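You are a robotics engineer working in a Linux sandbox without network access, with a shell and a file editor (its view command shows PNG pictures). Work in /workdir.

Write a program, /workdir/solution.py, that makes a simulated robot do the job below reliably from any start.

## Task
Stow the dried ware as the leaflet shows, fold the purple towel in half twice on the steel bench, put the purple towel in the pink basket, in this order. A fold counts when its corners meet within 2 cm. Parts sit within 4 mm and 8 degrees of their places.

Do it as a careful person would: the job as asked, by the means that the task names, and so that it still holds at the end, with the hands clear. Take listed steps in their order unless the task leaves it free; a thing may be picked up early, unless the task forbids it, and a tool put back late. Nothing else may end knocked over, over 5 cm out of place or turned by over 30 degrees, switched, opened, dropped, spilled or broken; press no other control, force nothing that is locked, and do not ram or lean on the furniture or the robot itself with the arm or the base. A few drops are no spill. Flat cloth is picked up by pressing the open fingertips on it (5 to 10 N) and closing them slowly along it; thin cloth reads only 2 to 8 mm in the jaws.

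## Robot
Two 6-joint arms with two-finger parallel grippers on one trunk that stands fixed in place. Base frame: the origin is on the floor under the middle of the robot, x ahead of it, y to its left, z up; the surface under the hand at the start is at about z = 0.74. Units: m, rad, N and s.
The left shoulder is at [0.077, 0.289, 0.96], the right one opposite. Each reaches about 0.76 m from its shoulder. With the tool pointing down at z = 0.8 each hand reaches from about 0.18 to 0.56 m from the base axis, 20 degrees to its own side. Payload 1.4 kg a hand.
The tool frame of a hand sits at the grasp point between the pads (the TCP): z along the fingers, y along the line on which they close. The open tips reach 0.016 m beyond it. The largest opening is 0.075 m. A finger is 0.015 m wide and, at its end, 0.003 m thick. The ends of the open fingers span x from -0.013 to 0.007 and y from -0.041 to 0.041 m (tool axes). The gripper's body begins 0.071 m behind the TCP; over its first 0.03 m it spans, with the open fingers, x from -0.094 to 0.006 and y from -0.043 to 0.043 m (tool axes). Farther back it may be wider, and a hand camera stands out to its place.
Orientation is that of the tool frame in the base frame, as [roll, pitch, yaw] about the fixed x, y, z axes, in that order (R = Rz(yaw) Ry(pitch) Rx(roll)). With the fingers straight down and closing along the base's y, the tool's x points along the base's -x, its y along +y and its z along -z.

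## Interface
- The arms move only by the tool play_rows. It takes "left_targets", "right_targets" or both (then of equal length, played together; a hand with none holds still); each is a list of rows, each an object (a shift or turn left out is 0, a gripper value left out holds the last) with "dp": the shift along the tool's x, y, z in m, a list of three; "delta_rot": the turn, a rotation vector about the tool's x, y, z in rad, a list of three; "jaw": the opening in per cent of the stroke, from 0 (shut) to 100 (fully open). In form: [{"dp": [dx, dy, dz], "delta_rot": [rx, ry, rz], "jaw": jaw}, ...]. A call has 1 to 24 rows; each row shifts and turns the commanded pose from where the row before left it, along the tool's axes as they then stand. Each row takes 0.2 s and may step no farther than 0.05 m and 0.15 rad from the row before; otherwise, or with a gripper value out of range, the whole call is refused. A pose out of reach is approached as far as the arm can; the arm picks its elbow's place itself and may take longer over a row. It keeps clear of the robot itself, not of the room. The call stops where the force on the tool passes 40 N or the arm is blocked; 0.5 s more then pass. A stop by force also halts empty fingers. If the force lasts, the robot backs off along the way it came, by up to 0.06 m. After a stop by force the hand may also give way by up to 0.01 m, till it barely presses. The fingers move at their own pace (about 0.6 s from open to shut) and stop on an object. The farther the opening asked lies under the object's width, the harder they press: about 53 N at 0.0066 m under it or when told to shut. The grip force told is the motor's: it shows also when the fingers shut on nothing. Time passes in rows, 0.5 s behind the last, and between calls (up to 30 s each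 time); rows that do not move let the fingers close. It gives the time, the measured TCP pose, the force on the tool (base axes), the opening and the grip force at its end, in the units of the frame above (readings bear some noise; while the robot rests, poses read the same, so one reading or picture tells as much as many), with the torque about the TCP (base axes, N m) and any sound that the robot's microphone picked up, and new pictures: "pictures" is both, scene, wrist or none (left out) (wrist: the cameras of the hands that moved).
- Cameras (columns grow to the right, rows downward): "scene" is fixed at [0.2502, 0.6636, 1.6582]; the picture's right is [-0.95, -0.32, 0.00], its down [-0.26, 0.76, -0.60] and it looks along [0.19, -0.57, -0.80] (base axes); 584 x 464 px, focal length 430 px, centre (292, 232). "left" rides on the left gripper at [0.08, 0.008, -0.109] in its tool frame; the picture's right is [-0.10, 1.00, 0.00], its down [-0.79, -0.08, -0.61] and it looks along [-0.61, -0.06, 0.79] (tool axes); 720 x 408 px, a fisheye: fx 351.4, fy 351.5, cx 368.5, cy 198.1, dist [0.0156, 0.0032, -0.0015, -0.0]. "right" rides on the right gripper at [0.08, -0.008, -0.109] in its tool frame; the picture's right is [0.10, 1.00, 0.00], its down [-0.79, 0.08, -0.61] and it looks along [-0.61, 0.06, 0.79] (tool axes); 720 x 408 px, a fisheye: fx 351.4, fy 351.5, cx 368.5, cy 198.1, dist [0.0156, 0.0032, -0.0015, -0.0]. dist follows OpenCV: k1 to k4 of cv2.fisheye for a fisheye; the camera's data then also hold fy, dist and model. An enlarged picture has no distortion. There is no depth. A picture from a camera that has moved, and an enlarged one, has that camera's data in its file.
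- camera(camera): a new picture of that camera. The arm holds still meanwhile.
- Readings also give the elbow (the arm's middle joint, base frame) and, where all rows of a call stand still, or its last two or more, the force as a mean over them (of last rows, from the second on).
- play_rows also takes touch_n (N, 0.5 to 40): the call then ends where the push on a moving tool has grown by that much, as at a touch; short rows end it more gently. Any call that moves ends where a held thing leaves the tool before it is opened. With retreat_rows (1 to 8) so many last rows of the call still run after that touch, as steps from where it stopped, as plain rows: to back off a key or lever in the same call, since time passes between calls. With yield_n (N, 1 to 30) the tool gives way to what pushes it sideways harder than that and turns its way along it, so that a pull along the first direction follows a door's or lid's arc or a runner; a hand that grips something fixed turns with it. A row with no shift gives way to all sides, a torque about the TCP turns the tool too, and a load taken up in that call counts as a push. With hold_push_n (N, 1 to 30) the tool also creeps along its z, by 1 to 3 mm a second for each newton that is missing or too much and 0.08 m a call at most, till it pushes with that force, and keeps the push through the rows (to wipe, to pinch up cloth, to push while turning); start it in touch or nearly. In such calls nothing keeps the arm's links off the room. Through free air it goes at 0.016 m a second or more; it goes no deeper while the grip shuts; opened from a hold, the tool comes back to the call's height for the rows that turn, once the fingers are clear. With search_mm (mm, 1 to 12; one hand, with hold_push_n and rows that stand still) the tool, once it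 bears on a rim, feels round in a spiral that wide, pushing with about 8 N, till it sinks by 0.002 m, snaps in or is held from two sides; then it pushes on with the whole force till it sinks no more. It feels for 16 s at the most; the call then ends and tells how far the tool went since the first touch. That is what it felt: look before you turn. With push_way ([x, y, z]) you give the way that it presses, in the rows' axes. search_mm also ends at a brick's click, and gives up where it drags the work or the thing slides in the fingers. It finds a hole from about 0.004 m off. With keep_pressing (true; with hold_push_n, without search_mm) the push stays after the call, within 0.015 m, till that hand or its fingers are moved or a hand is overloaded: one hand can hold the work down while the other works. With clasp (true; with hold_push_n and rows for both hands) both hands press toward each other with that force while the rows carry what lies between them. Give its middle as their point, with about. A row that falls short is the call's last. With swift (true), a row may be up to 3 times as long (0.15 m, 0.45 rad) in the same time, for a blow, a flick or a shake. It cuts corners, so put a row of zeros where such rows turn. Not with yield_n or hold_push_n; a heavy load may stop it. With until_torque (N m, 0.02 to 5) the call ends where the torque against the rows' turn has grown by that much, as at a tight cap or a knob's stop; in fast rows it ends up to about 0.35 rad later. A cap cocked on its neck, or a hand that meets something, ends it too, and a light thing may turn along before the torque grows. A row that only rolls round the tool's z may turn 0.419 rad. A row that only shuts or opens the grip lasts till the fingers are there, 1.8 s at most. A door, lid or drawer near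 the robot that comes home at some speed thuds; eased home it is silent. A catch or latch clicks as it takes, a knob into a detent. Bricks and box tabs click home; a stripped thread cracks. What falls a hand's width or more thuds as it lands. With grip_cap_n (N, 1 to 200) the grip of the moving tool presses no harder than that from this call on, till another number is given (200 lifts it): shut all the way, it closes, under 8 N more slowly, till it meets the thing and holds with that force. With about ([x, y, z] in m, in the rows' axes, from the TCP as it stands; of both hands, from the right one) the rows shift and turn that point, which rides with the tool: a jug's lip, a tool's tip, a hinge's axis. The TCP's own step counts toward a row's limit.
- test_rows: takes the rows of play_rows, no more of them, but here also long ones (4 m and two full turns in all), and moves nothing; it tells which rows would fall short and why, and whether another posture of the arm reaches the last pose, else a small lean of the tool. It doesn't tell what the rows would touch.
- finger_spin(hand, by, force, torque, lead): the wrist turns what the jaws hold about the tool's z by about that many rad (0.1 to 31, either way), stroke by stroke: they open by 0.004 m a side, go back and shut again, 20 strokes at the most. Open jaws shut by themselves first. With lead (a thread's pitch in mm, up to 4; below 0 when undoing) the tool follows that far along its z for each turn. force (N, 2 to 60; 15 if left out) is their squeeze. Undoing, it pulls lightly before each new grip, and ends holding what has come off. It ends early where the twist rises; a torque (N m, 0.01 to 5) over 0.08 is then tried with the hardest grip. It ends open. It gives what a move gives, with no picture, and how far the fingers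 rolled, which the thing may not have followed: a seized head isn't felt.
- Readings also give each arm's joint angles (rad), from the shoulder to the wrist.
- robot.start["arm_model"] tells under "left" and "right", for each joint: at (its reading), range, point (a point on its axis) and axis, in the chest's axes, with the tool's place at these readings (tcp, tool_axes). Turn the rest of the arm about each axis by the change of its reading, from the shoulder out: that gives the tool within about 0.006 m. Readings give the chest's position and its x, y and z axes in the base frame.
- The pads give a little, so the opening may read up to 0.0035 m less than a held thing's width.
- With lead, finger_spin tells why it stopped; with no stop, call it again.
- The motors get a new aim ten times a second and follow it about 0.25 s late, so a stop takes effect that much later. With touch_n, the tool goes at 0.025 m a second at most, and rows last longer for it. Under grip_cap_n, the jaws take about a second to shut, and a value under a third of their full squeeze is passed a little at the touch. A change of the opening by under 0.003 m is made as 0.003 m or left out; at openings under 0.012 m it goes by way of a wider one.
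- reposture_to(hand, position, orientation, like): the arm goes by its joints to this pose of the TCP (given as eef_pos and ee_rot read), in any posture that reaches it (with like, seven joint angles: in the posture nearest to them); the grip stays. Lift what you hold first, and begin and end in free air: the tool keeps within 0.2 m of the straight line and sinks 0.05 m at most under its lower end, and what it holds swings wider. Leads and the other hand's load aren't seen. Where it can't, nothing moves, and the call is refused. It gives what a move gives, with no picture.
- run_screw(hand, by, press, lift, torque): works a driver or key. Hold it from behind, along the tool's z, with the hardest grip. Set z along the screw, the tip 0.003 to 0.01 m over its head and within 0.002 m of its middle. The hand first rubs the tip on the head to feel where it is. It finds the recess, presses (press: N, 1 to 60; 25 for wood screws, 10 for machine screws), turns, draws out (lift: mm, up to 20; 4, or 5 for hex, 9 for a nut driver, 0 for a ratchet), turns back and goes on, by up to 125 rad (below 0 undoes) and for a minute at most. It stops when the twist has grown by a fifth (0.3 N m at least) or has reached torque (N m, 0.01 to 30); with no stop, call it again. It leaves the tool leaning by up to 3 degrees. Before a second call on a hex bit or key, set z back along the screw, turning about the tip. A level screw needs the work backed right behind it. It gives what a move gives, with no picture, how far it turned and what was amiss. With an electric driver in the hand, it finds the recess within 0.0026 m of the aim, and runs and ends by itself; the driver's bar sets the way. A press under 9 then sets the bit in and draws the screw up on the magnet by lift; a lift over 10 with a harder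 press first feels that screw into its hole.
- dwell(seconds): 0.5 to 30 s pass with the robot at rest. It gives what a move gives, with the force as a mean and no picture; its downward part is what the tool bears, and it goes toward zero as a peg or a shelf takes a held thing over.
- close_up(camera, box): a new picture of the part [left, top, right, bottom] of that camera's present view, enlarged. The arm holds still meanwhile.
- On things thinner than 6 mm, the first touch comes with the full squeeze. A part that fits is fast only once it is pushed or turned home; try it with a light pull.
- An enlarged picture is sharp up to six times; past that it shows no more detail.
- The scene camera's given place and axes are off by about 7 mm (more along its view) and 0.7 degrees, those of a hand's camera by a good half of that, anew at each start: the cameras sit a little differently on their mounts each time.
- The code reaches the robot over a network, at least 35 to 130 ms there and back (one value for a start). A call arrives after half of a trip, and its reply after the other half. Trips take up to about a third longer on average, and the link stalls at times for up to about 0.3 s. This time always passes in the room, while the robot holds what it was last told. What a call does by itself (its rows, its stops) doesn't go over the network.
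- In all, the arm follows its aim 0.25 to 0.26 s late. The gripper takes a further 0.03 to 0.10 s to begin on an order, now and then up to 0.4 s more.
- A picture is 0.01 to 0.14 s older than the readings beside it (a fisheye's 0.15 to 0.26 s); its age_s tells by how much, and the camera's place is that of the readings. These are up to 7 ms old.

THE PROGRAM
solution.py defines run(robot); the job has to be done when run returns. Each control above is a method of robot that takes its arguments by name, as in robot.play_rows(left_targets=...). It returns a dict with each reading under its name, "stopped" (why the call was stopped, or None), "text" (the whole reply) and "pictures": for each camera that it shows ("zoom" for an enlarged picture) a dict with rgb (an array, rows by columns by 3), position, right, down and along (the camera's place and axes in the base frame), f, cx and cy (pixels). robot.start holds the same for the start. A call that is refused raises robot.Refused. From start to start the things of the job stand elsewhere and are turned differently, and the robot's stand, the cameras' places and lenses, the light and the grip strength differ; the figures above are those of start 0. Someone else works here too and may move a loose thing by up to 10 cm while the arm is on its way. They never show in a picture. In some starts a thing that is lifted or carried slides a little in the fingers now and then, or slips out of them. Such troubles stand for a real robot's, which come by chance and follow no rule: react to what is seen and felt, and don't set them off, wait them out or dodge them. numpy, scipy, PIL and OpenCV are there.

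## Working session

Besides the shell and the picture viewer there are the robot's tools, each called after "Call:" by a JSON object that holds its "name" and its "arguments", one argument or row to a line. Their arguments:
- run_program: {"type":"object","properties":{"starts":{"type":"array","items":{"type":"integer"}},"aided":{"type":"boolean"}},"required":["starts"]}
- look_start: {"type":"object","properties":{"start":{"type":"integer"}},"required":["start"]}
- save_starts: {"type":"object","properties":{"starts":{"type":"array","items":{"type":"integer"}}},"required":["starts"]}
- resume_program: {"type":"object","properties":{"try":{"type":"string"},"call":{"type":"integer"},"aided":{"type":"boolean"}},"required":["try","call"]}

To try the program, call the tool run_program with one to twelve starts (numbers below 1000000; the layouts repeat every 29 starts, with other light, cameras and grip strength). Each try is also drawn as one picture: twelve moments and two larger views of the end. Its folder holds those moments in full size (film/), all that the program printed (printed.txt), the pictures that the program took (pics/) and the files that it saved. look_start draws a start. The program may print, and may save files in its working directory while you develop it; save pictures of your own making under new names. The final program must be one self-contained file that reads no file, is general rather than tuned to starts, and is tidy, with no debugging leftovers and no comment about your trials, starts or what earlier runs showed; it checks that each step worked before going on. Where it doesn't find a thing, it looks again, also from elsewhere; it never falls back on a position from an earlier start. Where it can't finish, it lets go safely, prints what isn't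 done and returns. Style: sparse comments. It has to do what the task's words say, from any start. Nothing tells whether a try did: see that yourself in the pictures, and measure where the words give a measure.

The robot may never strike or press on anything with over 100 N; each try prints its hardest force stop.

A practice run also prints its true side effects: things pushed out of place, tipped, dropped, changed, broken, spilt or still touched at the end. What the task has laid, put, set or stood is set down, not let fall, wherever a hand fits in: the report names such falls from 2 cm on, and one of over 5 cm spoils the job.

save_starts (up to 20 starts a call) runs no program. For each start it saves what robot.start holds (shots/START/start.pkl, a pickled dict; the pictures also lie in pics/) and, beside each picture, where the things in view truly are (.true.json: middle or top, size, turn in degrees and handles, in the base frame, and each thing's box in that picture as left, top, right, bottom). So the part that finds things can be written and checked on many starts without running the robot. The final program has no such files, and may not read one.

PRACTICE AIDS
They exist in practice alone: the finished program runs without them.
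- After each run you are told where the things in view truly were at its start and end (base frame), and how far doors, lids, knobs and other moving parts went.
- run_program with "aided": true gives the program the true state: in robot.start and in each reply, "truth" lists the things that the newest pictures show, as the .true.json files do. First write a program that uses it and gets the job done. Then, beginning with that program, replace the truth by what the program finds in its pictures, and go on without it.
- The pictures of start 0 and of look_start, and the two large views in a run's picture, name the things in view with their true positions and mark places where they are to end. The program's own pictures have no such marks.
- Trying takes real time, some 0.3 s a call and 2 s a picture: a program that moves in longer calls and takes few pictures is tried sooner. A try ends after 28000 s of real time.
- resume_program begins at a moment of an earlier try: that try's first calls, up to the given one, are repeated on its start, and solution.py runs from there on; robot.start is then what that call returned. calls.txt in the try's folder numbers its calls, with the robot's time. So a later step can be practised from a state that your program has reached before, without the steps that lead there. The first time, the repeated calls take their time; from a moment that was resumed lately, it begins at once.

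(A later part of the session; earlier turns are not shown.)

```bash
cd /workdir && cat src/g_shape.py src/g_towel.py
```

```text
SIDE = 0.275
AHEAD, ASIDE = vec(1, 0, 0), vec(0, 1, 0)


def pink(rgb):
    r, g, b = np.moveaxis(cv2.GaussianBlur(rgb, (0, 0), 1).astype(np.float32) + 4, -1, 0)
    return cv2.morphologyEx(((r > 1.35 * g) & (r > 1.1 * b) & (b > 0.95 * g) & (r > 45)).astype(np.uint8), cv2.MORPH_OPEN, np.ones((3, 3))) > 0


def straight(points):
    """The middle of some points, the direction from the first to the last, and how far they stray from that line."""
    middle = points.mean(0)
    way = np.linalg.svd(points - middle, full_matrices=False)[2][0]
    return middle, way * np.sign(way @ (points[-1] - points[0])), np.abs(np.cross(points - middle, way)[:, 2]).max()


def crossing(a, way_a, b, way_b):
    return a + way_a * np.cross(b - a, way_b)[2] / (np.cross(way_a, way_b)[2] + 1e-12)


class Corner:
    """A corner of an outline, with the edges that leave it clockwise and anticlockwise."""

    def __init__(self, shape, index):
        (a, self.back, stray_a), (b, self.forth, stray_b) = (
            straight(shape.outline.take(index + s * np.arange(5, 29), 0, mode="wrap")) for s in (-1, 1))
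        self.index, self.p = index, crossing(a, self.back, b, self.forth)
        self.angle = np.degrees(np.arccos(np.clip(self.back @ self.forth, -1, 1)))
        self.blunt = np.linalg.norm(shape.outline - self.p, axis=1).min()
        self.stray = max(stray_a, stray_b)
        self.raised = (np.linalg.norm(shape.disputed - self.p, axis=1) < 0.025).sum() * Shape.CELL ** 2 / 0.05
        self.doubt = abs(self.angle - 90) / 40 + (self.blunt + self.stray + self.raised) / 0.012


class Shape:
    """The patch of a colour on a level: what some pictures show in that colour, and none in another."""

    CELL, HALF = 0.001, 300

    def __init__(self, views, around, colour=purple, z=BENCH + 0.003):
        self.origin = at(around, z) - self.HALF * self.CELL * vec(1, 1, 0)
        cells = self.places(np.dstack(np.indices((2 * self.HALF,) * 2)))
        yes, no = np.zeros((2, *cells.shape[:2]), bool)
        for view in views:
            u = view.project(cells)
            seen = view.sees(u) & (sample(view.room, u) > 0)
            coloured = sample(colour(view.rgb).astype(np.float32), u) > 0.5
            yes, no = yes | (seen & coloured), no | (seen & ~coloured)
        patch = cv2.morphologyEx((yes & ~no).astype(np.uint8), cv2.MORPH_CLOSE, np.ones((3, 3)))
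        outline = max(cv2.findContours(patch, cv2.RETR_EXTERNAL, cv2.CHAIN_APPROX_NONE)[0], key=cv2.contourArea, default=None)
        self.area = 0.0 if outline is None else cv2.contourArea(outline) * self.CELL ** 2
        if self.area < 0.001:
            raise Again("it is not in view")
        filled = cv2.drawContours(np.zeros_like(patch), [outline], 0, 1, -1)
        self.middle = self.places(np.argwhere(filled).mean(0))
        self.disputed = self.places(np.argwhere(yes & no & (filled == 0)))
        outline = ndimage.gaussian_filter1d(outline[:, 0, ::-1].astype(float), 1.5, axis=0, mode="wrap")
        length = np.r_[0, np.linalg.norm(np.diff(outline, axis=0), axis=1).cumsum()]
        outline = np.c_[[np.interp(np.arange(0, length[-1]), length, v) for v in outline.T]].T
        self.sure = ndimage.maximum_filter(no, 5)[tuple(outline.round().astype(int).T)]
        self.outline = self.places(outline)

    def places(self, cells):
        return self.origin + self.CELL * cells @ np.eye(3)[:2]

    def corners(self):
        """The outline's outward corners, anticlockwise."""
        before, after = (unit(np.roll(self.outline, 22 * s, 0) - np.roll(self.outline, 3 * s, 0)) for s in (1, -1))
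        bend = np.arctan2(np.cross(after, before)[:, 2], -(before * after).sum(1))
        peaks = (bend > 0.8) & (bend == ndimage.maximum_filter1d(bend, 31, mode="wrap"))
        peaks &= ndimage.minimum_filter1d(self.sure, 45, mode="wrap")
        return [Corner(self, i) for i in np.flatnonzero(peaks)]

    def box(self):
        """The middle, axes and sides (the longer first) of the least rectangle around it."""
        middle, sides, angle = cv2.minAreaRect(self.outline[:, :2].astype(np.float32))
        return at(middle, BENCH), about(UP, angle + 90 * (sides[0] < sides[1])), np.sort(sides)[::-1]


CORNER_GAP, EDGE_GAP, LAYER = 0.035, 0.05, 0.009
HANG, BASKET_RIM, BASKET_FLOOR = 0.295, BENCH + 0.032, BENCH + 0.004


def tips(p, R):
    """The hand's pose that has the lower edge of the fingertips at p."""
    return p - R @ vec(np.clip(-0.025 * R[2, 0], -0.004, 0.004), 0, TIP), R


def trunk_gap(p, R):
    return hand_points(p, R, 0.03)[1][:, 0].min() - 0.185


def awkward(arm, p, R):
    """How ill a place of the fingertips suits an arm: above 3 it cannot be taken."""
    pose = tips(p, R)
    spare = arm.spare(*pose)
    return max(0, 0.3 - spare) + 9 * (spare < 0.08) - 150 * min(0, trunk_gap(*pose))


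class Pinch:
    """A pinch across the hem, by a corner; the hem runs along, the side edge inward."""

    def __init__(self, arm, corner, inward, along, swing, lean):
        along = unit(along + np.cross(inward, UP) * np.sign(np.cross(inward, UP) @ along))
        inward = unit(inward - along * (inward @ along))
        self.arm, self.swing, self.lean = arm, swing, lean
        self.p, self.R = at(corner, BENCH + 0.002) + 0.0125 * inward + 0.014 * along, tool(bearing(along) + swing, lean)
        # Where on the cloth the inner finger takes hold.
        inner = self.p - corner + about(UP, swing) @ inward * CORNER_GAP / 2
        self.depth, self.margin = inner @ inward, inner @ along
        self.cost = awkward(arm, self.p, self.R) + (swing / 35) ** 2 + abs(lean - 12) / 50


class Hem:
    """Two neighbouring corners; the left hand is for the first."""

    def __init__(self, shape, first, second):
        self.shape, self.corners = shape, (first, second)
        self.middle, chord = (first.p + second.p) / 2, first.p - second.p
        self.yaw = wrap(bearing(chord) - 90)
        length = (second.index - first.index) % len(shape.outline) * Shape.CELL
        self.doubt = (first.doubt + second.doubt + abs(length - SIDE) / 0.03 + abs(self.yaw) / 150
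                      + 9 * (not 0.15 < np.linalg.norm(chord) < SIDE + 0.012))

    def pinches(self, arms, middle=None, spin=0.0, leans=(12, 2, 22)):
        """The best pinch for each hand, as the hem lies or after a slide."""
        R, middle = about(UP, spin), self.middle if middle is None else middle
        return [min((Pinch(arm, middle + R @ (c.p - self.middle), *(R @ e for e in (c.back, c.forth)[::arm.sign]), swing, lean)
                     for swing in range(-30, 31, 10) for lean in leans), key=lambda pinch: pinch.cost)
                for arm, c in zip(arms, self.corners)]


class Cloth(Job):
    """Looking at cloth, and pinching, carrying and sliding it."""

    def __init__(self, room):
        super().__init__(room)
        middle = room.stand.point(0, -0.124, 0)
        self.far, self.lane = middle[0] - 0.125, float(np.clip(-0.09, middle[1] - 0.075, middle[1] + 0.075))
        self.last_seen = at(np.median(room.cloth, axis=0) if len(room.cloth) else (self.far - 0.15, self.lane), BENCH)

    def overlook(self, place):
        """Both hands look at a place, from its two sides."""
        paths = {}
        for arm in self.body.arms:
            p = vec(np.clip(place[0] + 0.04, 0.3, self.far - 0.03), np.clip(place[1], -0.3, 0.15) + 0.2 * arm.sign, 0.96)
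            paths[arm] = [arm.leaned(at(arm.p, max(arm.p[2], 0.9)), arm.R), arm.leaned(p, tool(-45 * arm.sign), 0.1)]
        self.body.move({arm: path[:1] for arm, path in paths.items()})
        self.body.move({arm: path[1:] for arm, path in paths.items()}, jaw=0, rest=3)
        return [self.room.look(arm) for arm in self.body.arms]

    def see(self):
        """The towel's whole outline."""
        sweep = [vec(x, self.lane + y, BENCH) for y in (0, 0.25, -0.25) for x in (0.3, self.far)]
        for place in [self.last_seen, *sweep]:
            views = []
            with suppress(Again):
                for _ in range(3):
                    views += self.overlook(place)
                    shape = Shape(views, place)
                    if shape.sure.mean() > 0.97:
                        self.last_seen = shape.middle
                        keep('see', self, views, shape)
                        return shape
                    place = shape.outline[~shape.sure].mean(0)
        raise GiveUp("the towel was not found")

    def corner_near(self, views, p, within, above=0.0):
        corner = min(Shape(views, p, z=BENCH + 0.003 + above).corners(), key=lambda c: dist(c.p, p) + 0.005 * c.doubt, default=None)
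        keep('corner', self, views, Shape(views, p))
        if corner is None or dist(corner.p, p) > within:
            raise Again("a corner is not where it should be")
        return corner

    def hover(self, places, gap):
        """places: {arm: (fingertips' place, axes)}. Brings the open hands near them, and looks."""
        poses = {arm: tips(p + 0.03 * UP - 0.04 * R[:, 2], R) for arm, (p, R) in places.items()}
        self.body.move({arm: [(at(p, 0.86), R), (p, R)] for arm, (p, R) in poses.items()}, jaw=gap, rest=3)
        return [self.room.look(arm) for arm in places]

    def press(self, places, thick, push):
        """Sets the open fingertips on the cloth; gives the options that keep them pressed."""
        body, poses = self.body, {arm: tips(p + (0.012 + thick) * UP, R) for arm, (p, R) in places.items()}
        body.move({arm: [pose] for arm, pose in poses.items()}, step=0.02, rest=1)
        for arm, pose in poses.items():
            body.trim(arm, *pose, 0.0015, 1)
        body.move({arm: [(arm.goal()[0] - (0.012 + 0.7 * thick) * UP, None)] for arm in poses}, step=0.005)
        options = {"hold_push_n": push, "push_way": unit(sum(-R[2] for _, R in places.values())).tolist()}
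        body.play({arm: [{}] * 4 for arm in poses}, **options)
        return options

    def pinch(self, places, thick=0.0, push=6, drift=0 * UP):
        """Presses, and closes the fingers slowly along the cloth; the hand follows by drift per metre of gap."""
        options = self.press(places, thick, push)
        for _ in range(4):
            gap = max(arm.gap for arm in places)
            with suppress(Again):
                self.body.grip(list(places), 0, int(gap / 0.004) + 1, drift * gap, **options)
                break
        tlog('pinched', self.body.reply, self.room)

    def gather(self, arm, p, R, inward, push):
        """Pleats an edge: the inner finger holds the layers still, and the outer one keeps to the bench."""
        options = self.press({arm: (p, R)}, 0.005, push)
        side = np.sign(R[:, 1] @ inward)
        inner = lambda gap: vec(0, side * (gap / 2 + 0.0015) * TUNE['dr'], TIP)
        roll = lambda gap: np.degrees(np.arcsin(TUNE['h0'] / max(gap + 0.003, 0.014)))
        for _ in range(4):
            (p, R), first, axis, rows = arm.aim, arm.gap, arm.R.T @ np.cross(inward, UP), []
            for gap in np.linspace(first, 0, int(first / 0.004) + 2)[1:]:
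                rolled = R @ about(axis, roll(gap) - roll(first))
                rows.append(arm.row_to((p + R @ inner(first) - rolled @ inner(max(gap, 0.006)), rolled), gap))
            with suppress(Again):
                self.body.play({arm: rows}, **options)
                break
        tlog('pinched', self.body.reply, self.room)

    def held_at(self, arm, p, R):
        """The pose with the fingertips at p, leaned no more than reach and trunk need."""
        poses = (tips(p, about(ASIDE, tilt) @ R) for tilt in range(0, 41, 4))
        pose = next((pose for pose in poses if trunk_gap(*pose) > 0), tips(p, R))
        for _ in range(2):
            pose = tips(p, arm.leaned(*pose, 0.07)[1])
        return pose

    def carry(self, paths, exact=False, **options):
        """paths: {arm: [(fingertips' place, axes), ...]}."""
        paths = {arm: [self.held_at(arm, *pose) for pose in path] for arm, path in paths.items()}
        self.body.move(paths, **{"step": 0.02, "jaw": 0, "rest": 1, **options})
        if exact: tlog('  carried', self.body.reply, self.room)
        if min(arm.gap for arm in paths) < 0.0008:
            raise Again("the towel is not in the fingers")
        for arm in paths if exact else ():
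            self.body.trim(arm, *paths[arm][-1], 0.002, 1)

    def let_go(self, arms, gap, by, sweep=0 * UP):
        """Opens while the hands shift, so that the held edge has room to fall, and lifts them."""
        self.body.grip(arms, gap, 8, by)
        tlog('  opened', self.body.reply, self.room)
        self.body.move({arm: [(arm.goal()[0] + sweep + 0.003 * UP, None), (arm.goal()[0] + sweep + 0.05 * UP, None)]
                        for arm in arms}, step=0.01)

    def slide(self, start, end, spin):
        """Presses the open fingertips on the towel, and moves and turns it on the bench."""
        start, end = at(start, BENCH + 0.003), at(end, BENCH + 0.003)
        cost, arm, facing, lean = min(
            ((awkward(arm, start, tool(facing, lean)) + awkward(arm, end, tool(facing + spin, lean)) + lean / 100, arm, facing, lean)
             for arm in self.body.arms for facing in range(-135, 136, 15) for lean in (0, 12, 24)), key=lambda way: way[0])
        log('slide', start, end, spin, cost, arm.side, facing, lean)
        if cost > 3:
            raise Again("the towel is out of reach")
        self.park(self.other(arm))
        self.travel(arm, *tips(start + 0.07 * UP, tool(facing, lean)), jaw=OPEN)
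        options = self.press({arm: (start, tool(facing, lean))}, 0.0, 5)
        tlog('  pressed', self.body.reply, self.room)
        self.body.go(arm, at(tips(end, tool(facing + spin, lean))[0], arm.goal()[0][2]), tool(facing + spin, lean), step=0.01, angle=0.06, rest=1, **options)
        self.body.shift(arm, 0.07 * UP, step=0.015)
        self.last_seen = end


class Folding(Cloth):
    """Spreads and folds the towel, and puts it in the basket."""

    def hem_of(self, shape):
        corners = [c for c in shape.corners() if c.doubt < 1.5]
        hem = min((Hem(shape, a, b) for a, b in product(corners, corners) if a is not b), key=lambda h: h.doubt, default=None)
        log('   hems', sorted(round(float(Hem(shape, a, b).doubt), 2) for a, b in product(corners, corners) if a is not b)[:3])
        return hem if hem and hem.doubt < 4 else None

    def arrange(self, hem):
        """Slides the towel to where both hands can take its hem."""
        places = [(vec(x, self.lane + y, BENCH), spin) for x in (0.3, 0.32) for y in (-0.03, 0, 0.03)
                  for spin in np.arange(-30, 31, 10) - hem.yaw]
        middle, spin = min(places, key=lambda o: sum(p.cost for p in hem.pinches(self.body.arms, *o, (12,)))
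                           + 2 * dist(o[0], hem.middle) + abs(o[1]) / 200)
        end = middle + about(UP, spin) @ (hem.shape.middle - hem.middle)
        self.slide(hem.shape.middle, end, np.clip(spin, -90, 90))

    def lay_out(self, pinches):
        """Hangs the towel by its hem and lays half of it down; gives the two corners that lie."""
        hang = {p.arm: (vec(self.far, self.lane + (SIDE / 2 - p.margin - 0.001) * p.arm.sign, BENCH + HANG),
                        tool(-90 * p.arm.sign + np.clip(p.swing, -10, 10), 15)) for p in pinches}
        self.carry({p.arm: [(p.p + 0.01 * UP, p.R), (p.p + 0.03 * UP, p.R)] for p in pinches}, step=0.01)
        self.carry({p.arm: [(p.p + vec(0.03, 0, 0.07), p.R), (at((p.p + top) / 2, 0.93), blend((top, p.R), (top, R), 0.5)[1])]
                    for p, (top, R) in zip(pinches, hang.values())}, step=0.025, rest=0)
        for _ in range(2):
            self.carry({arm: [(top - 0.04 * AHEAD, R), (top, R)] for arm, (top, R) in hang.items()}, step=0.025, rest=5)
            self.carry({arm: [(at(top, BENCH + 0.006) + vec(-0.252 * np.sin(t), 0, 0.25 * np.cos(t)), R)
                              for t in np.radians([8, 22, 36, 50, 64])] for arm, (top, R) in hang.items()}, rest=3)
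            views = [self.room.snap(arm) for arm in hang]
            with suppress(Again):
                a, b = (self.corner_near(views, vec(self.far - 0.065, self.lane + SIDE / 2 * arm.sign, BENCH), 0.06) for arm in hang)
                log('   far', a.p, b.p, round(a.doubt, 2), round(b.doubt, 2), dist(a.p, b.p))
                if abs(dist(a.p, b.p) - SIDE) < 0.01 and max(a.doubt, b.doubt) < 1.3:
                    return a.p, b.p
        raise Again("the towel does not lie flat")

    def first_fold(self, hem):
        arms, pinches = self.body.arms, hem.pinches(self.body.arms)
        log('   pinches', [(p.swing, p.lean, round(float(p.cost), 2)) for p in pinches])
        if max(p.cost for p in pinches) > 0.8:
            return self.arrange(hem)
        views = self.hover({p.arm: (p.p, p.R) for p in pinches}, CORNER_GAP)
        for view, corner in zip(views, hem.corners):
            seen = self.corner_near([view], corner.p, 0.012).p
            log('   hover', ((seen - corner.p) * 1e3).round(1))
            corner.p = (corner.p + seen) / 2
        pinches = hem.pinches(arms)
        self.pinch({p.arm: (p.p, p.R) for p in pinches})
        ends = self.lay_out(pinches)
        side = unit(ends[0] - ends[1])
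        way, paths = np.cross(side, UP), {}
        for p, end in zip(pinches, ends):
            end = at(end, BENCH + 0.014) - (p.depth + 0.002) * way + (TUNE['y1'] - p.margin * p.arm.sign) * side
            paths[p.arm] = [(end - 0.108 * (1 - np.sin(t)) * way + 0.078 * np.cos(t) * UP, p.arm.R) for t in np.radians([0, 25, 50, 70, 90])]
        self.carry(paths, True)
        self.let_go(arms, 0.045, 0.021 * way)
        self.last_seen = (ends[0] + ends[1]) / 2 - SIDE / 4 * way

    def second_fold(self, shape):
        """The right hand folds the left end over the right one."""
        arm, (middle, axes, _) = self.body.right, shape.box()
        across = axes[:, 0] * -np.sign(axes[1, 0])
        way, corners = np.cross(UP, across), shape.corners()
        left, right = (min(corners, key=lambda c: dist(c.p, middle + SIDE / 4 * way + s * SIDE / 2 * across)).p for s in (-1, 1))
        EDGE_GAP, AL, R0, R1 = TUNE['gap'], TUNE['al'], TUNE['r0'], TUNE['r1']
        start = at(left, BENCH + 0.003) - AL * way + (EDGE_GAP / 2 + TUNE['in']) * across
        rolled = lambda roll: about(-way, roll) @ tool(bearing(way), TUNE['lean'])
        log('   fold2', left, right, bearing(way), awkward(arm, start, rolled(R0)))
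        self.park(self.other(arm))
        view, = self.hover({arm: (start, rolled(R0))}, EDGE_GAP)
        seen = self.corner_near([view], left, 0.025, LAYER).p
        log('   hover', ((seen - left) * 1e3).round(1))
        if abs((seen - left) @ across) > 0.008:
            raise Again("the towel was moved")
        rel('before', start, self, way, across, 'ABCD')
        self.gather(arm, start, rolled(R0), across, TUNE['push'])
        rel('after ', start, self, way, across, 'ABCD'); log('   REL moved', ((arm.p + TIP * arm.R[:, 2] - start) * 1e3 @ np.c_[way, across, UP]).round(), 'roll %.0f' % np.degrees(np.arcsin(arm.R[:, 2] @ across)))
        if arm.gap < 0.0037:
            self.body.grip([arm], EDGE_GAP, 10, 0.002 * UP)
            raise Again("only one layer is in the fingers")
        start = at(arm.p + TIP * arm.R[:, 2], BENCH)
        rel('grip', start, self, way, across, 'BC')

        def arc(target, angles):
            pleat = SIDE - (target - start) @ across
            end = at(target, BENCH + TUNE['z2']) - (AL + TUNE['x2']) * way - (pleat + TUNE['y2']) * across
            return [(start + (end - start) * (1 - np.cos(t)) / 2 + 0.095 * np.sin(t) * UP, rolled(R0 + (R1 - R0) * t / np.pi))
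                    for t in np.radians(angles)]

        right = right - 0.4 * EDGE_GAP * across
        self.carry({arm: arc(right, [15, 35, 60, 90])}, step=0.015, rest=3)
        with suppress(Again):
            right = self.corner_near([self.room.snap(arm)], right, 0.03, LAYER).p
        rel('target', right, self, way, across, 'AD')
        self.carry({arm: arc(right, [120, 145, 165, 180])}, True, step=0.013)
        log('   REL pleat %.0f' % (1e3 * (SIDE - (right - start) @ across)))
        rel('tips', arm.p + TIP * arm.R[:, 2], self, way, across, 'ABCD')
        helper, pin = self.other(arm), at(arm.p + TIP * arm.R[:, 2], BENCH + 0.006) - TUNE['pin'] * across + TUNE['pinx'] * way
        R = min((tool(az, lean) for az in (-75, -60, -45) for lean in range(24, 45, 4)), key=lambda R: awkward(helper, pin, R) + R[2, 2])
        self.travel(helper, *tips(pin + 0.06 * UP - 0.02 * across, R), jaw=TUNE['ping'], rest=3)
        self.room.look(helper)
        self.body.go(helper, *tips(pin + 0.02 * UP, R), step=0.015, rest=1)
        self.body.trim(helper, *tips(pin + 0.02 * UP, R), 0.002, 1)
        self.body.shift(helper, -0.025 * UP, step=0.006, rest=2)
        rel('pinned', arm.p + TIP * arm.R[:, 2], self, way, across, 'ABCD'); log('   REL pin', ((helper.p - tips(pin, R)[0]) * 1e3).round(), helper.force)
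        self.let_go([arm], TUNE['g2'], TUNE['b2'] * across + TUNE['u2'] * UP, TUNE['s2'] * across)
        rel('left it', right, self, way, across, 'ABCD'); self.room.snap(helper)
        self.body.shift(helper, 0.05 * UP, step=0.01)
        self.last_seen = middle + SIDE / 4 * across

    def folds_in(self, shape):
        """How often the outline says that the towel is folded in half."""
        _, _, (long, short) = shape.box()
        log('   box', shape.box()[0], round(bearing(shape.box()[1][:, 0])), long, short, 'fill %.3f' % (shape.area / long / short))
        if shape.area < 0.9 * long * short or abs(short - 0.139) > 0.012:
            return 0
        return 1 if abs(long - SIDE) < 0.015 else 2 if long < 0.155 else 0

    def find_basket(self):
        """The basket's middle, and the heading of its sides."""
        arm = self.body.left
        for x, y in product((0.03, -0.15), (0.22, 0.05, 0.35)):
            place, views = self.room.stand.point(x, y, BASKET_RIM - BENCH), []
            with suppress(Again):
                for aside in (0, 15, -15):
                    views += filter(None, [self.view_of(arm, place, aside, 0.4)])
                    shape = Shape(views, place, pink, BASKET_RIM)
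                    place, axes, sides = shape.box()
                    keep('basket', self, views, shape)
                    log('   basket', place, bearing(axes[:, 0]), sides, shape.sure.mean())
                    if shape.sure.mean() > 0.8 and sides[1] > 0.18:
                        return place, (bearing(axes[:, 0]) + 45) % 90 - 45
        raise GiveUp("the basket was not found")

    def smooth_out(self, arm):
        """Opens the fingers with the tips pressed on the cloth, which flattens the pleat, and lifts them."""
        body, R = self.body, arm.R
        options = {"hold_push_n": 4, "push_way": (-R[2]).tolist()}
        body.play({arm: [{}] * 3}, **options)
        for _ in range(3):
            with suppress(Again):
                body.grip([arm], OPEN, max(2, int((OPEN - arm.gap) / 0.005)), **options)
                break
        body.shift(arm, 0.03 * UP, step=0.01)

    def move_over(self, middle, facing, place, heading_there, lean, via):
        """Takes the folded towel by a pleat near its closed side, and lays it down with the open side trailing."""
        arm, body, OFF = self.body.left, self.body, TUNE['off']
        R, there = tool(facing, lean), tool(heading_there, lean)
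        start, end = at(middle, BENCH + 0.008) - OFF * R[:, 1], place + 0.01 * UP - OFF * there[:, 1]
        self.park(self.other(arm))
        self.hover({arm: (start, R)}, OPEN)
        log('CYC before', own(self, facing), 'off', OFF, 'push', TUNE['tp'])
        self.pinch({arm: (start, R)}, 0.01, TUNE['tp'])
        g = [arm.gap]
        high, trail = BENCH + 0.095 + OFF, there[:, 1] * 1.6 * OFF
        self.carry({arm: [(start + 0.02 * UP, R), (at(start, high), R)]}, step=0.012)
        log('CYC up    ', own(self, facing))
        self.carry({arm: [*via, (at(end + trail, high), there)]}, angle=0.08)
        self.carry({arm: [(end + trail + (0.036 + OFF) * UP, there), (end + max(0.033 - OFF, 0.01) * UP, there), (end, there)]}, True, step=0.01)
        g.append(arm.gap)
        log('CYC down  ', own(self, heading_there))
        self.smooth_out(arm)
        log('CYC after ', own(self, heading_there), (np.array(g) * 1e3).round(1))
        body.shift(arm, 0.03 * UP - 0.04 * there[:, 2], step=0.015)
        self.last_seen = place

    def put_down(self):
        """After a mishap: lowers what is in the fingers, and lets go."""
        arms = [arm for arm in self.body.arms if 0.0008 < arm.gap < 0.015]
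        for arm in self.body.arms:
            arm.aim = arm.read_pose()
        if arms:
            with suppress(Again):
                self.carry({arm: [(vec(max(arm.p[0] - 0.7 * (arm.p[2] - BENCH), 0.26), arm.p[1], BENCH + 0.012), arm.R)] for arm in arms})
        with suppress(Again):
            self.let_go([arm for arm in self.body.arms if arm.p[2] < 0.9] or self.body.arms, 0.04, 0.003 * UP)

    def run(self):
        basket = (vec(.68, .3, 0), 0) if TUNE.get('dry') else self.find_basket()
        for _ in range(TUNE.get('tries', 14)):
            shape = self.see()
            folds = self.folds_in(shape)
            try:
                if folds == 2:
                    return
                if folds == 1:
                    self.second_fold(shape)
                    TUNE['done'] = 1
                elif TUNE.get('done'): return
                elif hem := self.hem_of(shape):
                    self.first_fold(hem)
                else:
                    break
            except Again as why:
                log('   AGAIN', why)
                self.put_down()
        raise GiveUp("the towel could not be folded")
```

```bash
cd /workdir && cat src/dev.py e.py e2.py e3.py e6.py; cat tl.sh l2.sh last.sh
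```

```text
import pickle, os, time
np.set_printoptions(precision=4,suppress=True,linewidth=200)
LOGF=open('log.txt','w')
def log(*a):
    print(*a,file=LOGF,flush=True)
def state(b,tag='',arms=None):
    for a in arms or b.arms:
        p,R=a.pose; g=a.goal()
        log('%6.1f'%b.reply['time_s'],tag,a.side[0],p,'err',np.round((p-g[0])*1000,1),np.round(np.degrees(turn_of(R@g[1].T)),1),'F',a.force,'gap',a.gap,b.reply[a.side+'_grip_force'],b.reply['stopped'] or '')
def things(rep,name): return [t for t in rep.get('truth',[]) if name in t['name']]
class Tape:
    "records every call, so that a run can be replayed offline"
    def __init__(s,robot): s.r=robot; s.start=robot.start; s.calls=[]; s.Refused=robot.Refused; s.truth={}
    def __getattr__(s,name):
        def f(**k):
            r=getattr(s.r,name)(**k); s.calls.append((name,k,dict(r,pictures={c:dict(p,rgb=None) for c,p in r.get('pictures',{}).items()}))); s.last=r
            if r.get('stopped'): log('   STOP',name,r['stopped'])
            return r
        return f
    def save(s): pickle.dump((s.start,s.calls),open('tape.pkl','wb'))
def szoom(robot,P,w):
    c=Camera(robot.start['pictures']['scene'])
    u,v=c.project(P); w=w*c.f[0]/np.linalg.norm(P-c.p); h=w*464/584
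    u=np.clip(u,w/2,584-w/2); v=np.clip(v,h/2,464-h/2)
    return robot.close_up(camera='scene',box=[int(u-w/2),int(v-h/2),int(u+w/2),int(v+h/2)])
def wzoom(room,view,P,w):
    u,v=view.project(P); h=min(w,400); u=np.clip(u,w/2,720-w/2); v=np.clip(v,h/2,408-h/2)
    return View(room.robot.close_up(camera=view.arm.side,box=[int(u-w/2),int(v-h/2),int(u+w/2),int(v+h/2)])['pictures']['zoom'],view.arm)
def report(room):
    for a in room.body.arms:
        log(a.side,'off',np.degrees(a.x[:6]).round(2),'foot',(a.x[6:9]*1e3).round(1),np.degrees(a.x[9:11]).round(2),'mount',(a.x[11:14]*1e3).round(1),np.degrees(a.x[14:17]).round(2),'sag',np.degrees(a.x[17:]).round(2))
    log(' '.join(v.arm.side[0]+':'+''.join(t.kind.name[0] for t in v.marks) for v in room.views))
    log([(t.kind.name,*np.round(t.p[:2]*1e3).astype(int).tolist()) for t in room.things])
STANDXY=[]
def tr(rep,kind,near):
    for t in things(rep,'stand'): STANDXY[:]=[vec(*t['centre'][:2],.74)+(0,.1247,0)]
    T=things(rep,{'bowl':'bowl','small basin':'small nest','large basin':'large nest'}[kind.name])
    if T and STANDXY:
        T=sorted(T,key=lambda t:np.linalg.norm(vec(*t['centre'])-near-(0,0,.2)) if dist(t['centre'],near)<.12 else 9)[:1]
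        log('   TRUE',[(np.round((vec(*t['centre'])-STANDXY[0])*1e3,1).tolist(),t['tilt']) for t in T])

def tru(rep,last=2):
    for t in things(rep,'stand'): STANDXY[:]=[vec(*t['centre'][:2],.74)+(0,.1247,0)]
    T=[t for t in rep.get('truth',[]) if ('bowl' in t['name'] or 'basin' in t['name']) and STANDXY and dist(t['centre'],STANDXY[0])<.03]
    T.sort(key=lambda t:t['centre'][2]+(-.02 if 'large' in t['name'] else -.01 if 'small' in t['name'] else 0))
    return ' '.join('%s(%.0f %.0f %.0f|%d)'%(t['name'][0].upper(),*((vec(*t['centre'])-STANDXY[0])*1e3-(0,0,t['size'][2]*500)),t['tilt']) for t in T[-last:])
def checkpoint(name,robot,obj):
    room=obj if isinstance(obj,Room) else obj.room; r=room.robot
    room.robot=room.body.robot=room.body.left.robot=room.body.right.robot=None
    for v in room.views: v.shed()
    import types,sys
    class P(pickle.Pickler):
        def persistent_id(s,o):
            if isinstance(o,(type,Kind)):
                for k,v in G.items():
                    if v is o: return k
    P(open(name+'.ck','wb')).dump(obj); log('checkpoint',name,len(robot.calls))
    room.robot=room.body.robot=room.body.left.robot=room.body.right.robot=r
def restore(path,robot):
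    class U(pickle.Unpickler):
        def persistent_load(s,k): return G[k]
    obj=U(open(path,'rb')).load(); room=obj if isinstance(obj,Room) else obj.room
    room.robot=room.body.robot=room.body.left.robot=room.body.right.robot=robot
    return obj
G=globals()
def lnear(rep,p):
    T=things(rep,'ladle'); return min(T,key=lambda t:np.linalg.norm(vec(*t['centre'])-p)) if T else None
def ltru(rep,p):
    t=lnear(rep,p); return t and '(%.0f %.0f %.0f) yaw %d tilt %d'%(*(vec(*t['centre'])*1e3),t['yaw'],t['tilt'])
LCENTRE=vec(.09,0,.009)
def lerr(rep,l):
    t=lnear(rep,l.point(*LCENTRE))
    return t and 'err%s yaw %d/%d tilt %d/%.0f'%(((l.point(*LCENTRE)-t['centre'])*1e3).round(0),t['yaw'],bearing(l.R[:,0]),t['tilt'],np.degrees(np.arccos((l.R@CUP_AXES)[2,2])))
def htru(rep):
    for t in things(rep,'stand'): STANDXY[:]=[vec(*t['centre'][:2],.74)+(0,.1247,0)]
    return ' '.join('(%.0f %.0f %.0f|%d,%d)'%(*((vec(*t['centre'])-STANDXY[0])*1e3),t['yaw'],t['tilt']) for t in things(rep,'ladle') if t['centre'][2]>.82)
def variant(tag):
    i=0
    while True:
        try: os.mkdir('/workdir/var/%s_%d'%(tag,i)); return i
        except FileExistsError: i+=1
def towel(rep,room):
    for t in things(rep,'stand'): STANDXY[:]=[vec(*t['centre'][:2],.74)+(0,.1242,0)]
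    T=things(rep,'towel')
    if T: return np.array(T[0]['own_corners'])+at(room.stand.p-STANDXY[0],0),T[0]
    return None,None
def tlog(tag,rep,room):
    c,t=towel(rep,room)
    log('%6.1f'%room.body.reply['time_s'],tag,t and ' | '.join('%.0f %.0f %.0f'%tuple((p-(0,0,.74))*1e3) for p in c)+' open %.2f top %.0f'%(t['lies_open'],(t['top_z']-.74)*1e3),'gap',*['%.1f'%(a.gap*1e3) for a in room.body.arms]); return c
def resumed(robot,path):
    room=restore(path,robot); b=room.body; b.take(robot.start)
    for a in b.arms: a.aim=a.read_pose()
    STANDXY[:]=[room.sxy]; return room
def tipzoom(room,arm,w=260,name=None):
    cam=Camera(dict(rgb=np.zeros((408,720,3)),f=351.4,cx=360,cy=204,dist=[.0156,.0032,-.0015,0]),*arm.camera_in_hand()); u,v=cam.project(vec(0,0,.012))
    return room.robot.close_up(camera=arm.side,box=[int(u-w/2),int(max(0,v-w/2)),int(u+w/2),int(max(0,v-w/2)+w)])
TUNE={}; SHOTS=[]
def keep(tag,job,views,shape):
    c=tlog(tag,job.room.robot.last,job.room) if tag=='see' else towel(job.room.robot.last,job.room)[0]
    if tag=='see' and c is not None: log('   GAPS',gaps(c))
    SHOTS.append([dict(tag=tag,data=dict(v.data,rgb=cv2.imencode('.png',v.rgb)[1]),p=v.p,R=v.R,hand=v.hand,gap=v.gap,truth=c,around=shape.middle) for v in views])
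def gaps(c):
    d=np.linalg.norm((c[:,None]-c)[...,:2],axis=2)
    return ' '.join('%s%s(%.0f %.0f %.0f)'%('ABCD'[i],'ABCD'[j],*((c[j]-c[i])*1e3)) for i in range(4) for j in range(i+1,4) if d[i,j]<.07)
def rel(tag,p,job,way,across,which):
    c=towel(job.room.robot.last,job.room)[0]
    if c is not None: log('   REL',tag,' '.join('%s(%.0f %.0f)'%(k,(c['ABCD'.index(k)]-p)@way*1e3,(c['ABCD'.index(k)]-p)@across*1e3) for k in which),'gap %.1f'%(job.body.right.gap*1e3))
def own(job,facing):
    c,t=towel(job.room.robot.last,job.room); R=about(UP,-facing-90)
    return t and ' '.join('%s(%.0f %.0f %.0f)'%('ABCD'[j],*(R@(c[j]-c[0])*1e3)) for j in (1,2,3))+' top %.0f MAX %.0f'%((t['top_z']-.74)*1e3,np.linalg.norm(c[:,None]-c,axis=2).max()*1e3)
def peek(job,arm,P,az,tilt,distance=.16,w=150):
    "a close side view of a place"
    p,R=job.room.vantage(arm,P,tool(az,tilt),distance,28)
    job.travel(arm,p,R,.86,jaw=OPEN,rest=3); v=job.room.snap(arm); u=v.project(P); h=w
    x,y=np.clip(u[0],w/2,720-w/2),np.clip(u[1],h/2,408-h/2)
    return job.room.robot.close_up(camera=arm.side,box=[int(x-w/2),int(y-h/2),int(x+w/2),int(y+h/2)])
def run(robot):
  robot=Tape(robot)
  try:
    b=Robot(robot); L,R=b.arms; room=Room(b); t0=time.process_time()
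    room.survey(); report(room); log(time.process_time()-t0,b.reply['time_s'],len(room.cloth))
    for c in robot.calls: tru(c[2])
    st=Stacking(room); st.run(); log('END',tru(robot.last,9),b.reply['time_s'],time.process_time(),__import__('resource').getrusage(0).ru_maxrss/1e3)
    checkpoint('stacked',robot,st)
    # test of the nudge on a tall stack
    x=room.stand.x.copy(); P=room.stand.p.copy()
    class Fake:
        def __getattr__(s,n): return P+d if n=='p' and __import__('sys')._getframe(1).f_code.co_name=='centre' else getattr(real,n)
    real=room.stand
    for d in (vec(.006,.002,0),vec(0,0,0)):
        room.stand=Fake(); log('TEST',d); st.centre(); log(tru(robot.last,9))
  finally: robot.save()
def run(robot):
  robot=Tape(robot)
  try:
    st=restore('/workdir/runs/016_start33/stacked.ck',robot); room=st.room; b=room.body
    room.stand.outline=STAND.outline
    tru(robot.start)
    h=Hanging(room); h.run(); log('END',htru(robot.last),b.reply['time_s'],time.process_time())
    checkpoint('hung',robot,h)
  finally: robot.save()
def run(robot):
  robot=Tape(robot); T0=time.time(); TUNE.update(dry=1,tries=6); V=variant('e49')
  TUNE.update({'lean':34,'push':8,'dr':1,'h0':0,'x2':-.001,'y2':.003,'z2':.024,'g2':.04,'b2':0,'u2':.012,'s2':.035,'r1':-55,'gap':.048,'in':-.003,'r0':4,'y1':.0045,'al':.025,'pin':.04,'pinx':0,'ping':0})
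  TUNE.update([{},{'h0':.0036},{'h0':.005,'r0':6}][V%3])
  log(V,TUNE)
  try:
    b=Robot(robot); room=Room(b); room.survey(); job=Folding(room)
    for c in robot.calls: towel(c[2],room)
    room.sxy=STANDXY[0]; checkpoint('room',robot,room)
    job.run()
    for i,(f,t) in enumerate(((-90,-10),(-10,-90))):
      shape=job.see()
      if job.folds_in(shape)!=2: break
      middle,axes,_=shape.box(); f+=(bearing(axes[:,0])-f+45)%90-45
      TUNE.update(off=[.026,.016][(V+i)%2],tp=10)
      job.move_over(middle,f,vec(.39,job.lane+.02,BENCH),t,36,[])
  except (Again,GiveUp) as e: log('END',e,b.reply['text'][b.reply['text'].find('hand out')-6:][:200])
  finally: log('wall',time.time()-T0,'cpu',time.process_time()); robot.save(); pickle.dump(SHOTS,open('shots.pkl','wb'))
def run(robot):
  robot=Tape(robot)
  try:
    room=resumed(robot,'/workdir/runs/047_start15/room.ck'); b=room.body; job=Folding(room); b.dwell()
    c=tlog('now',b.reply,room); P=c[1]
    job.park(b.left)
    peek(job,b.right,P,60,15); peek(job,b.right,P,10,15); peek(job,b.right,P,90,25,.18)
    job.park(b.right); peek(job,b.left,P,-90,20); peek(job,b.left,P,-120,15)
  except (Again,GiveUp) as e: log('END',e,b.reply['text'][b.reply['text'].find('hand out')-6:][:200])
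#!/bin/bash
n=${1:-$(ls runs | tail -1 | cut -c1-3)}
for d in $(for x in runs/${n}_*; do echo "$(head -1 $x/log.txt | cut -d' ' -f1) $x"; done | sort -n | cut -d' ' -f2); do echo "== $d $(head -1 $d/log.txt | cut -c1-3)"; sed -n '/ far /,$p' $d/log.txt | awk '/CYC/{c=1} !(c&&/GAPS/)' | grep -E "${2:-GAPS|REL|CYC|AGAIN|END|slide}" | sed -e 's/^ *//' -e 's/GAPS //' -e 's/REL //' -e 's/CYC //' -e 's/ BD(.*//' | cut -c1-130; done; date
#!/bin/bash
d=$(ls -d runs/* | tail -1); echo $d; cat $d/log.txt | cut -c1-160; python3 mont.py v/a.png 3 .7 $(ls $d/pics/*left.png | tail -${1:-5}) $(ls $d/pics/*right.png | tail -1); date
#!/bin/bash
d=$(ls -d runs/* | tail -1); echo $d; cat $d/log.txt | cut -c1-200; python3 mont.py v/a.png ${1:-4} ${2:-.42} $d/pics/*zoom.png $(ls $d/pics/*right.png $d/pics/*left.png | sort | tail -${3:-2}); date
```

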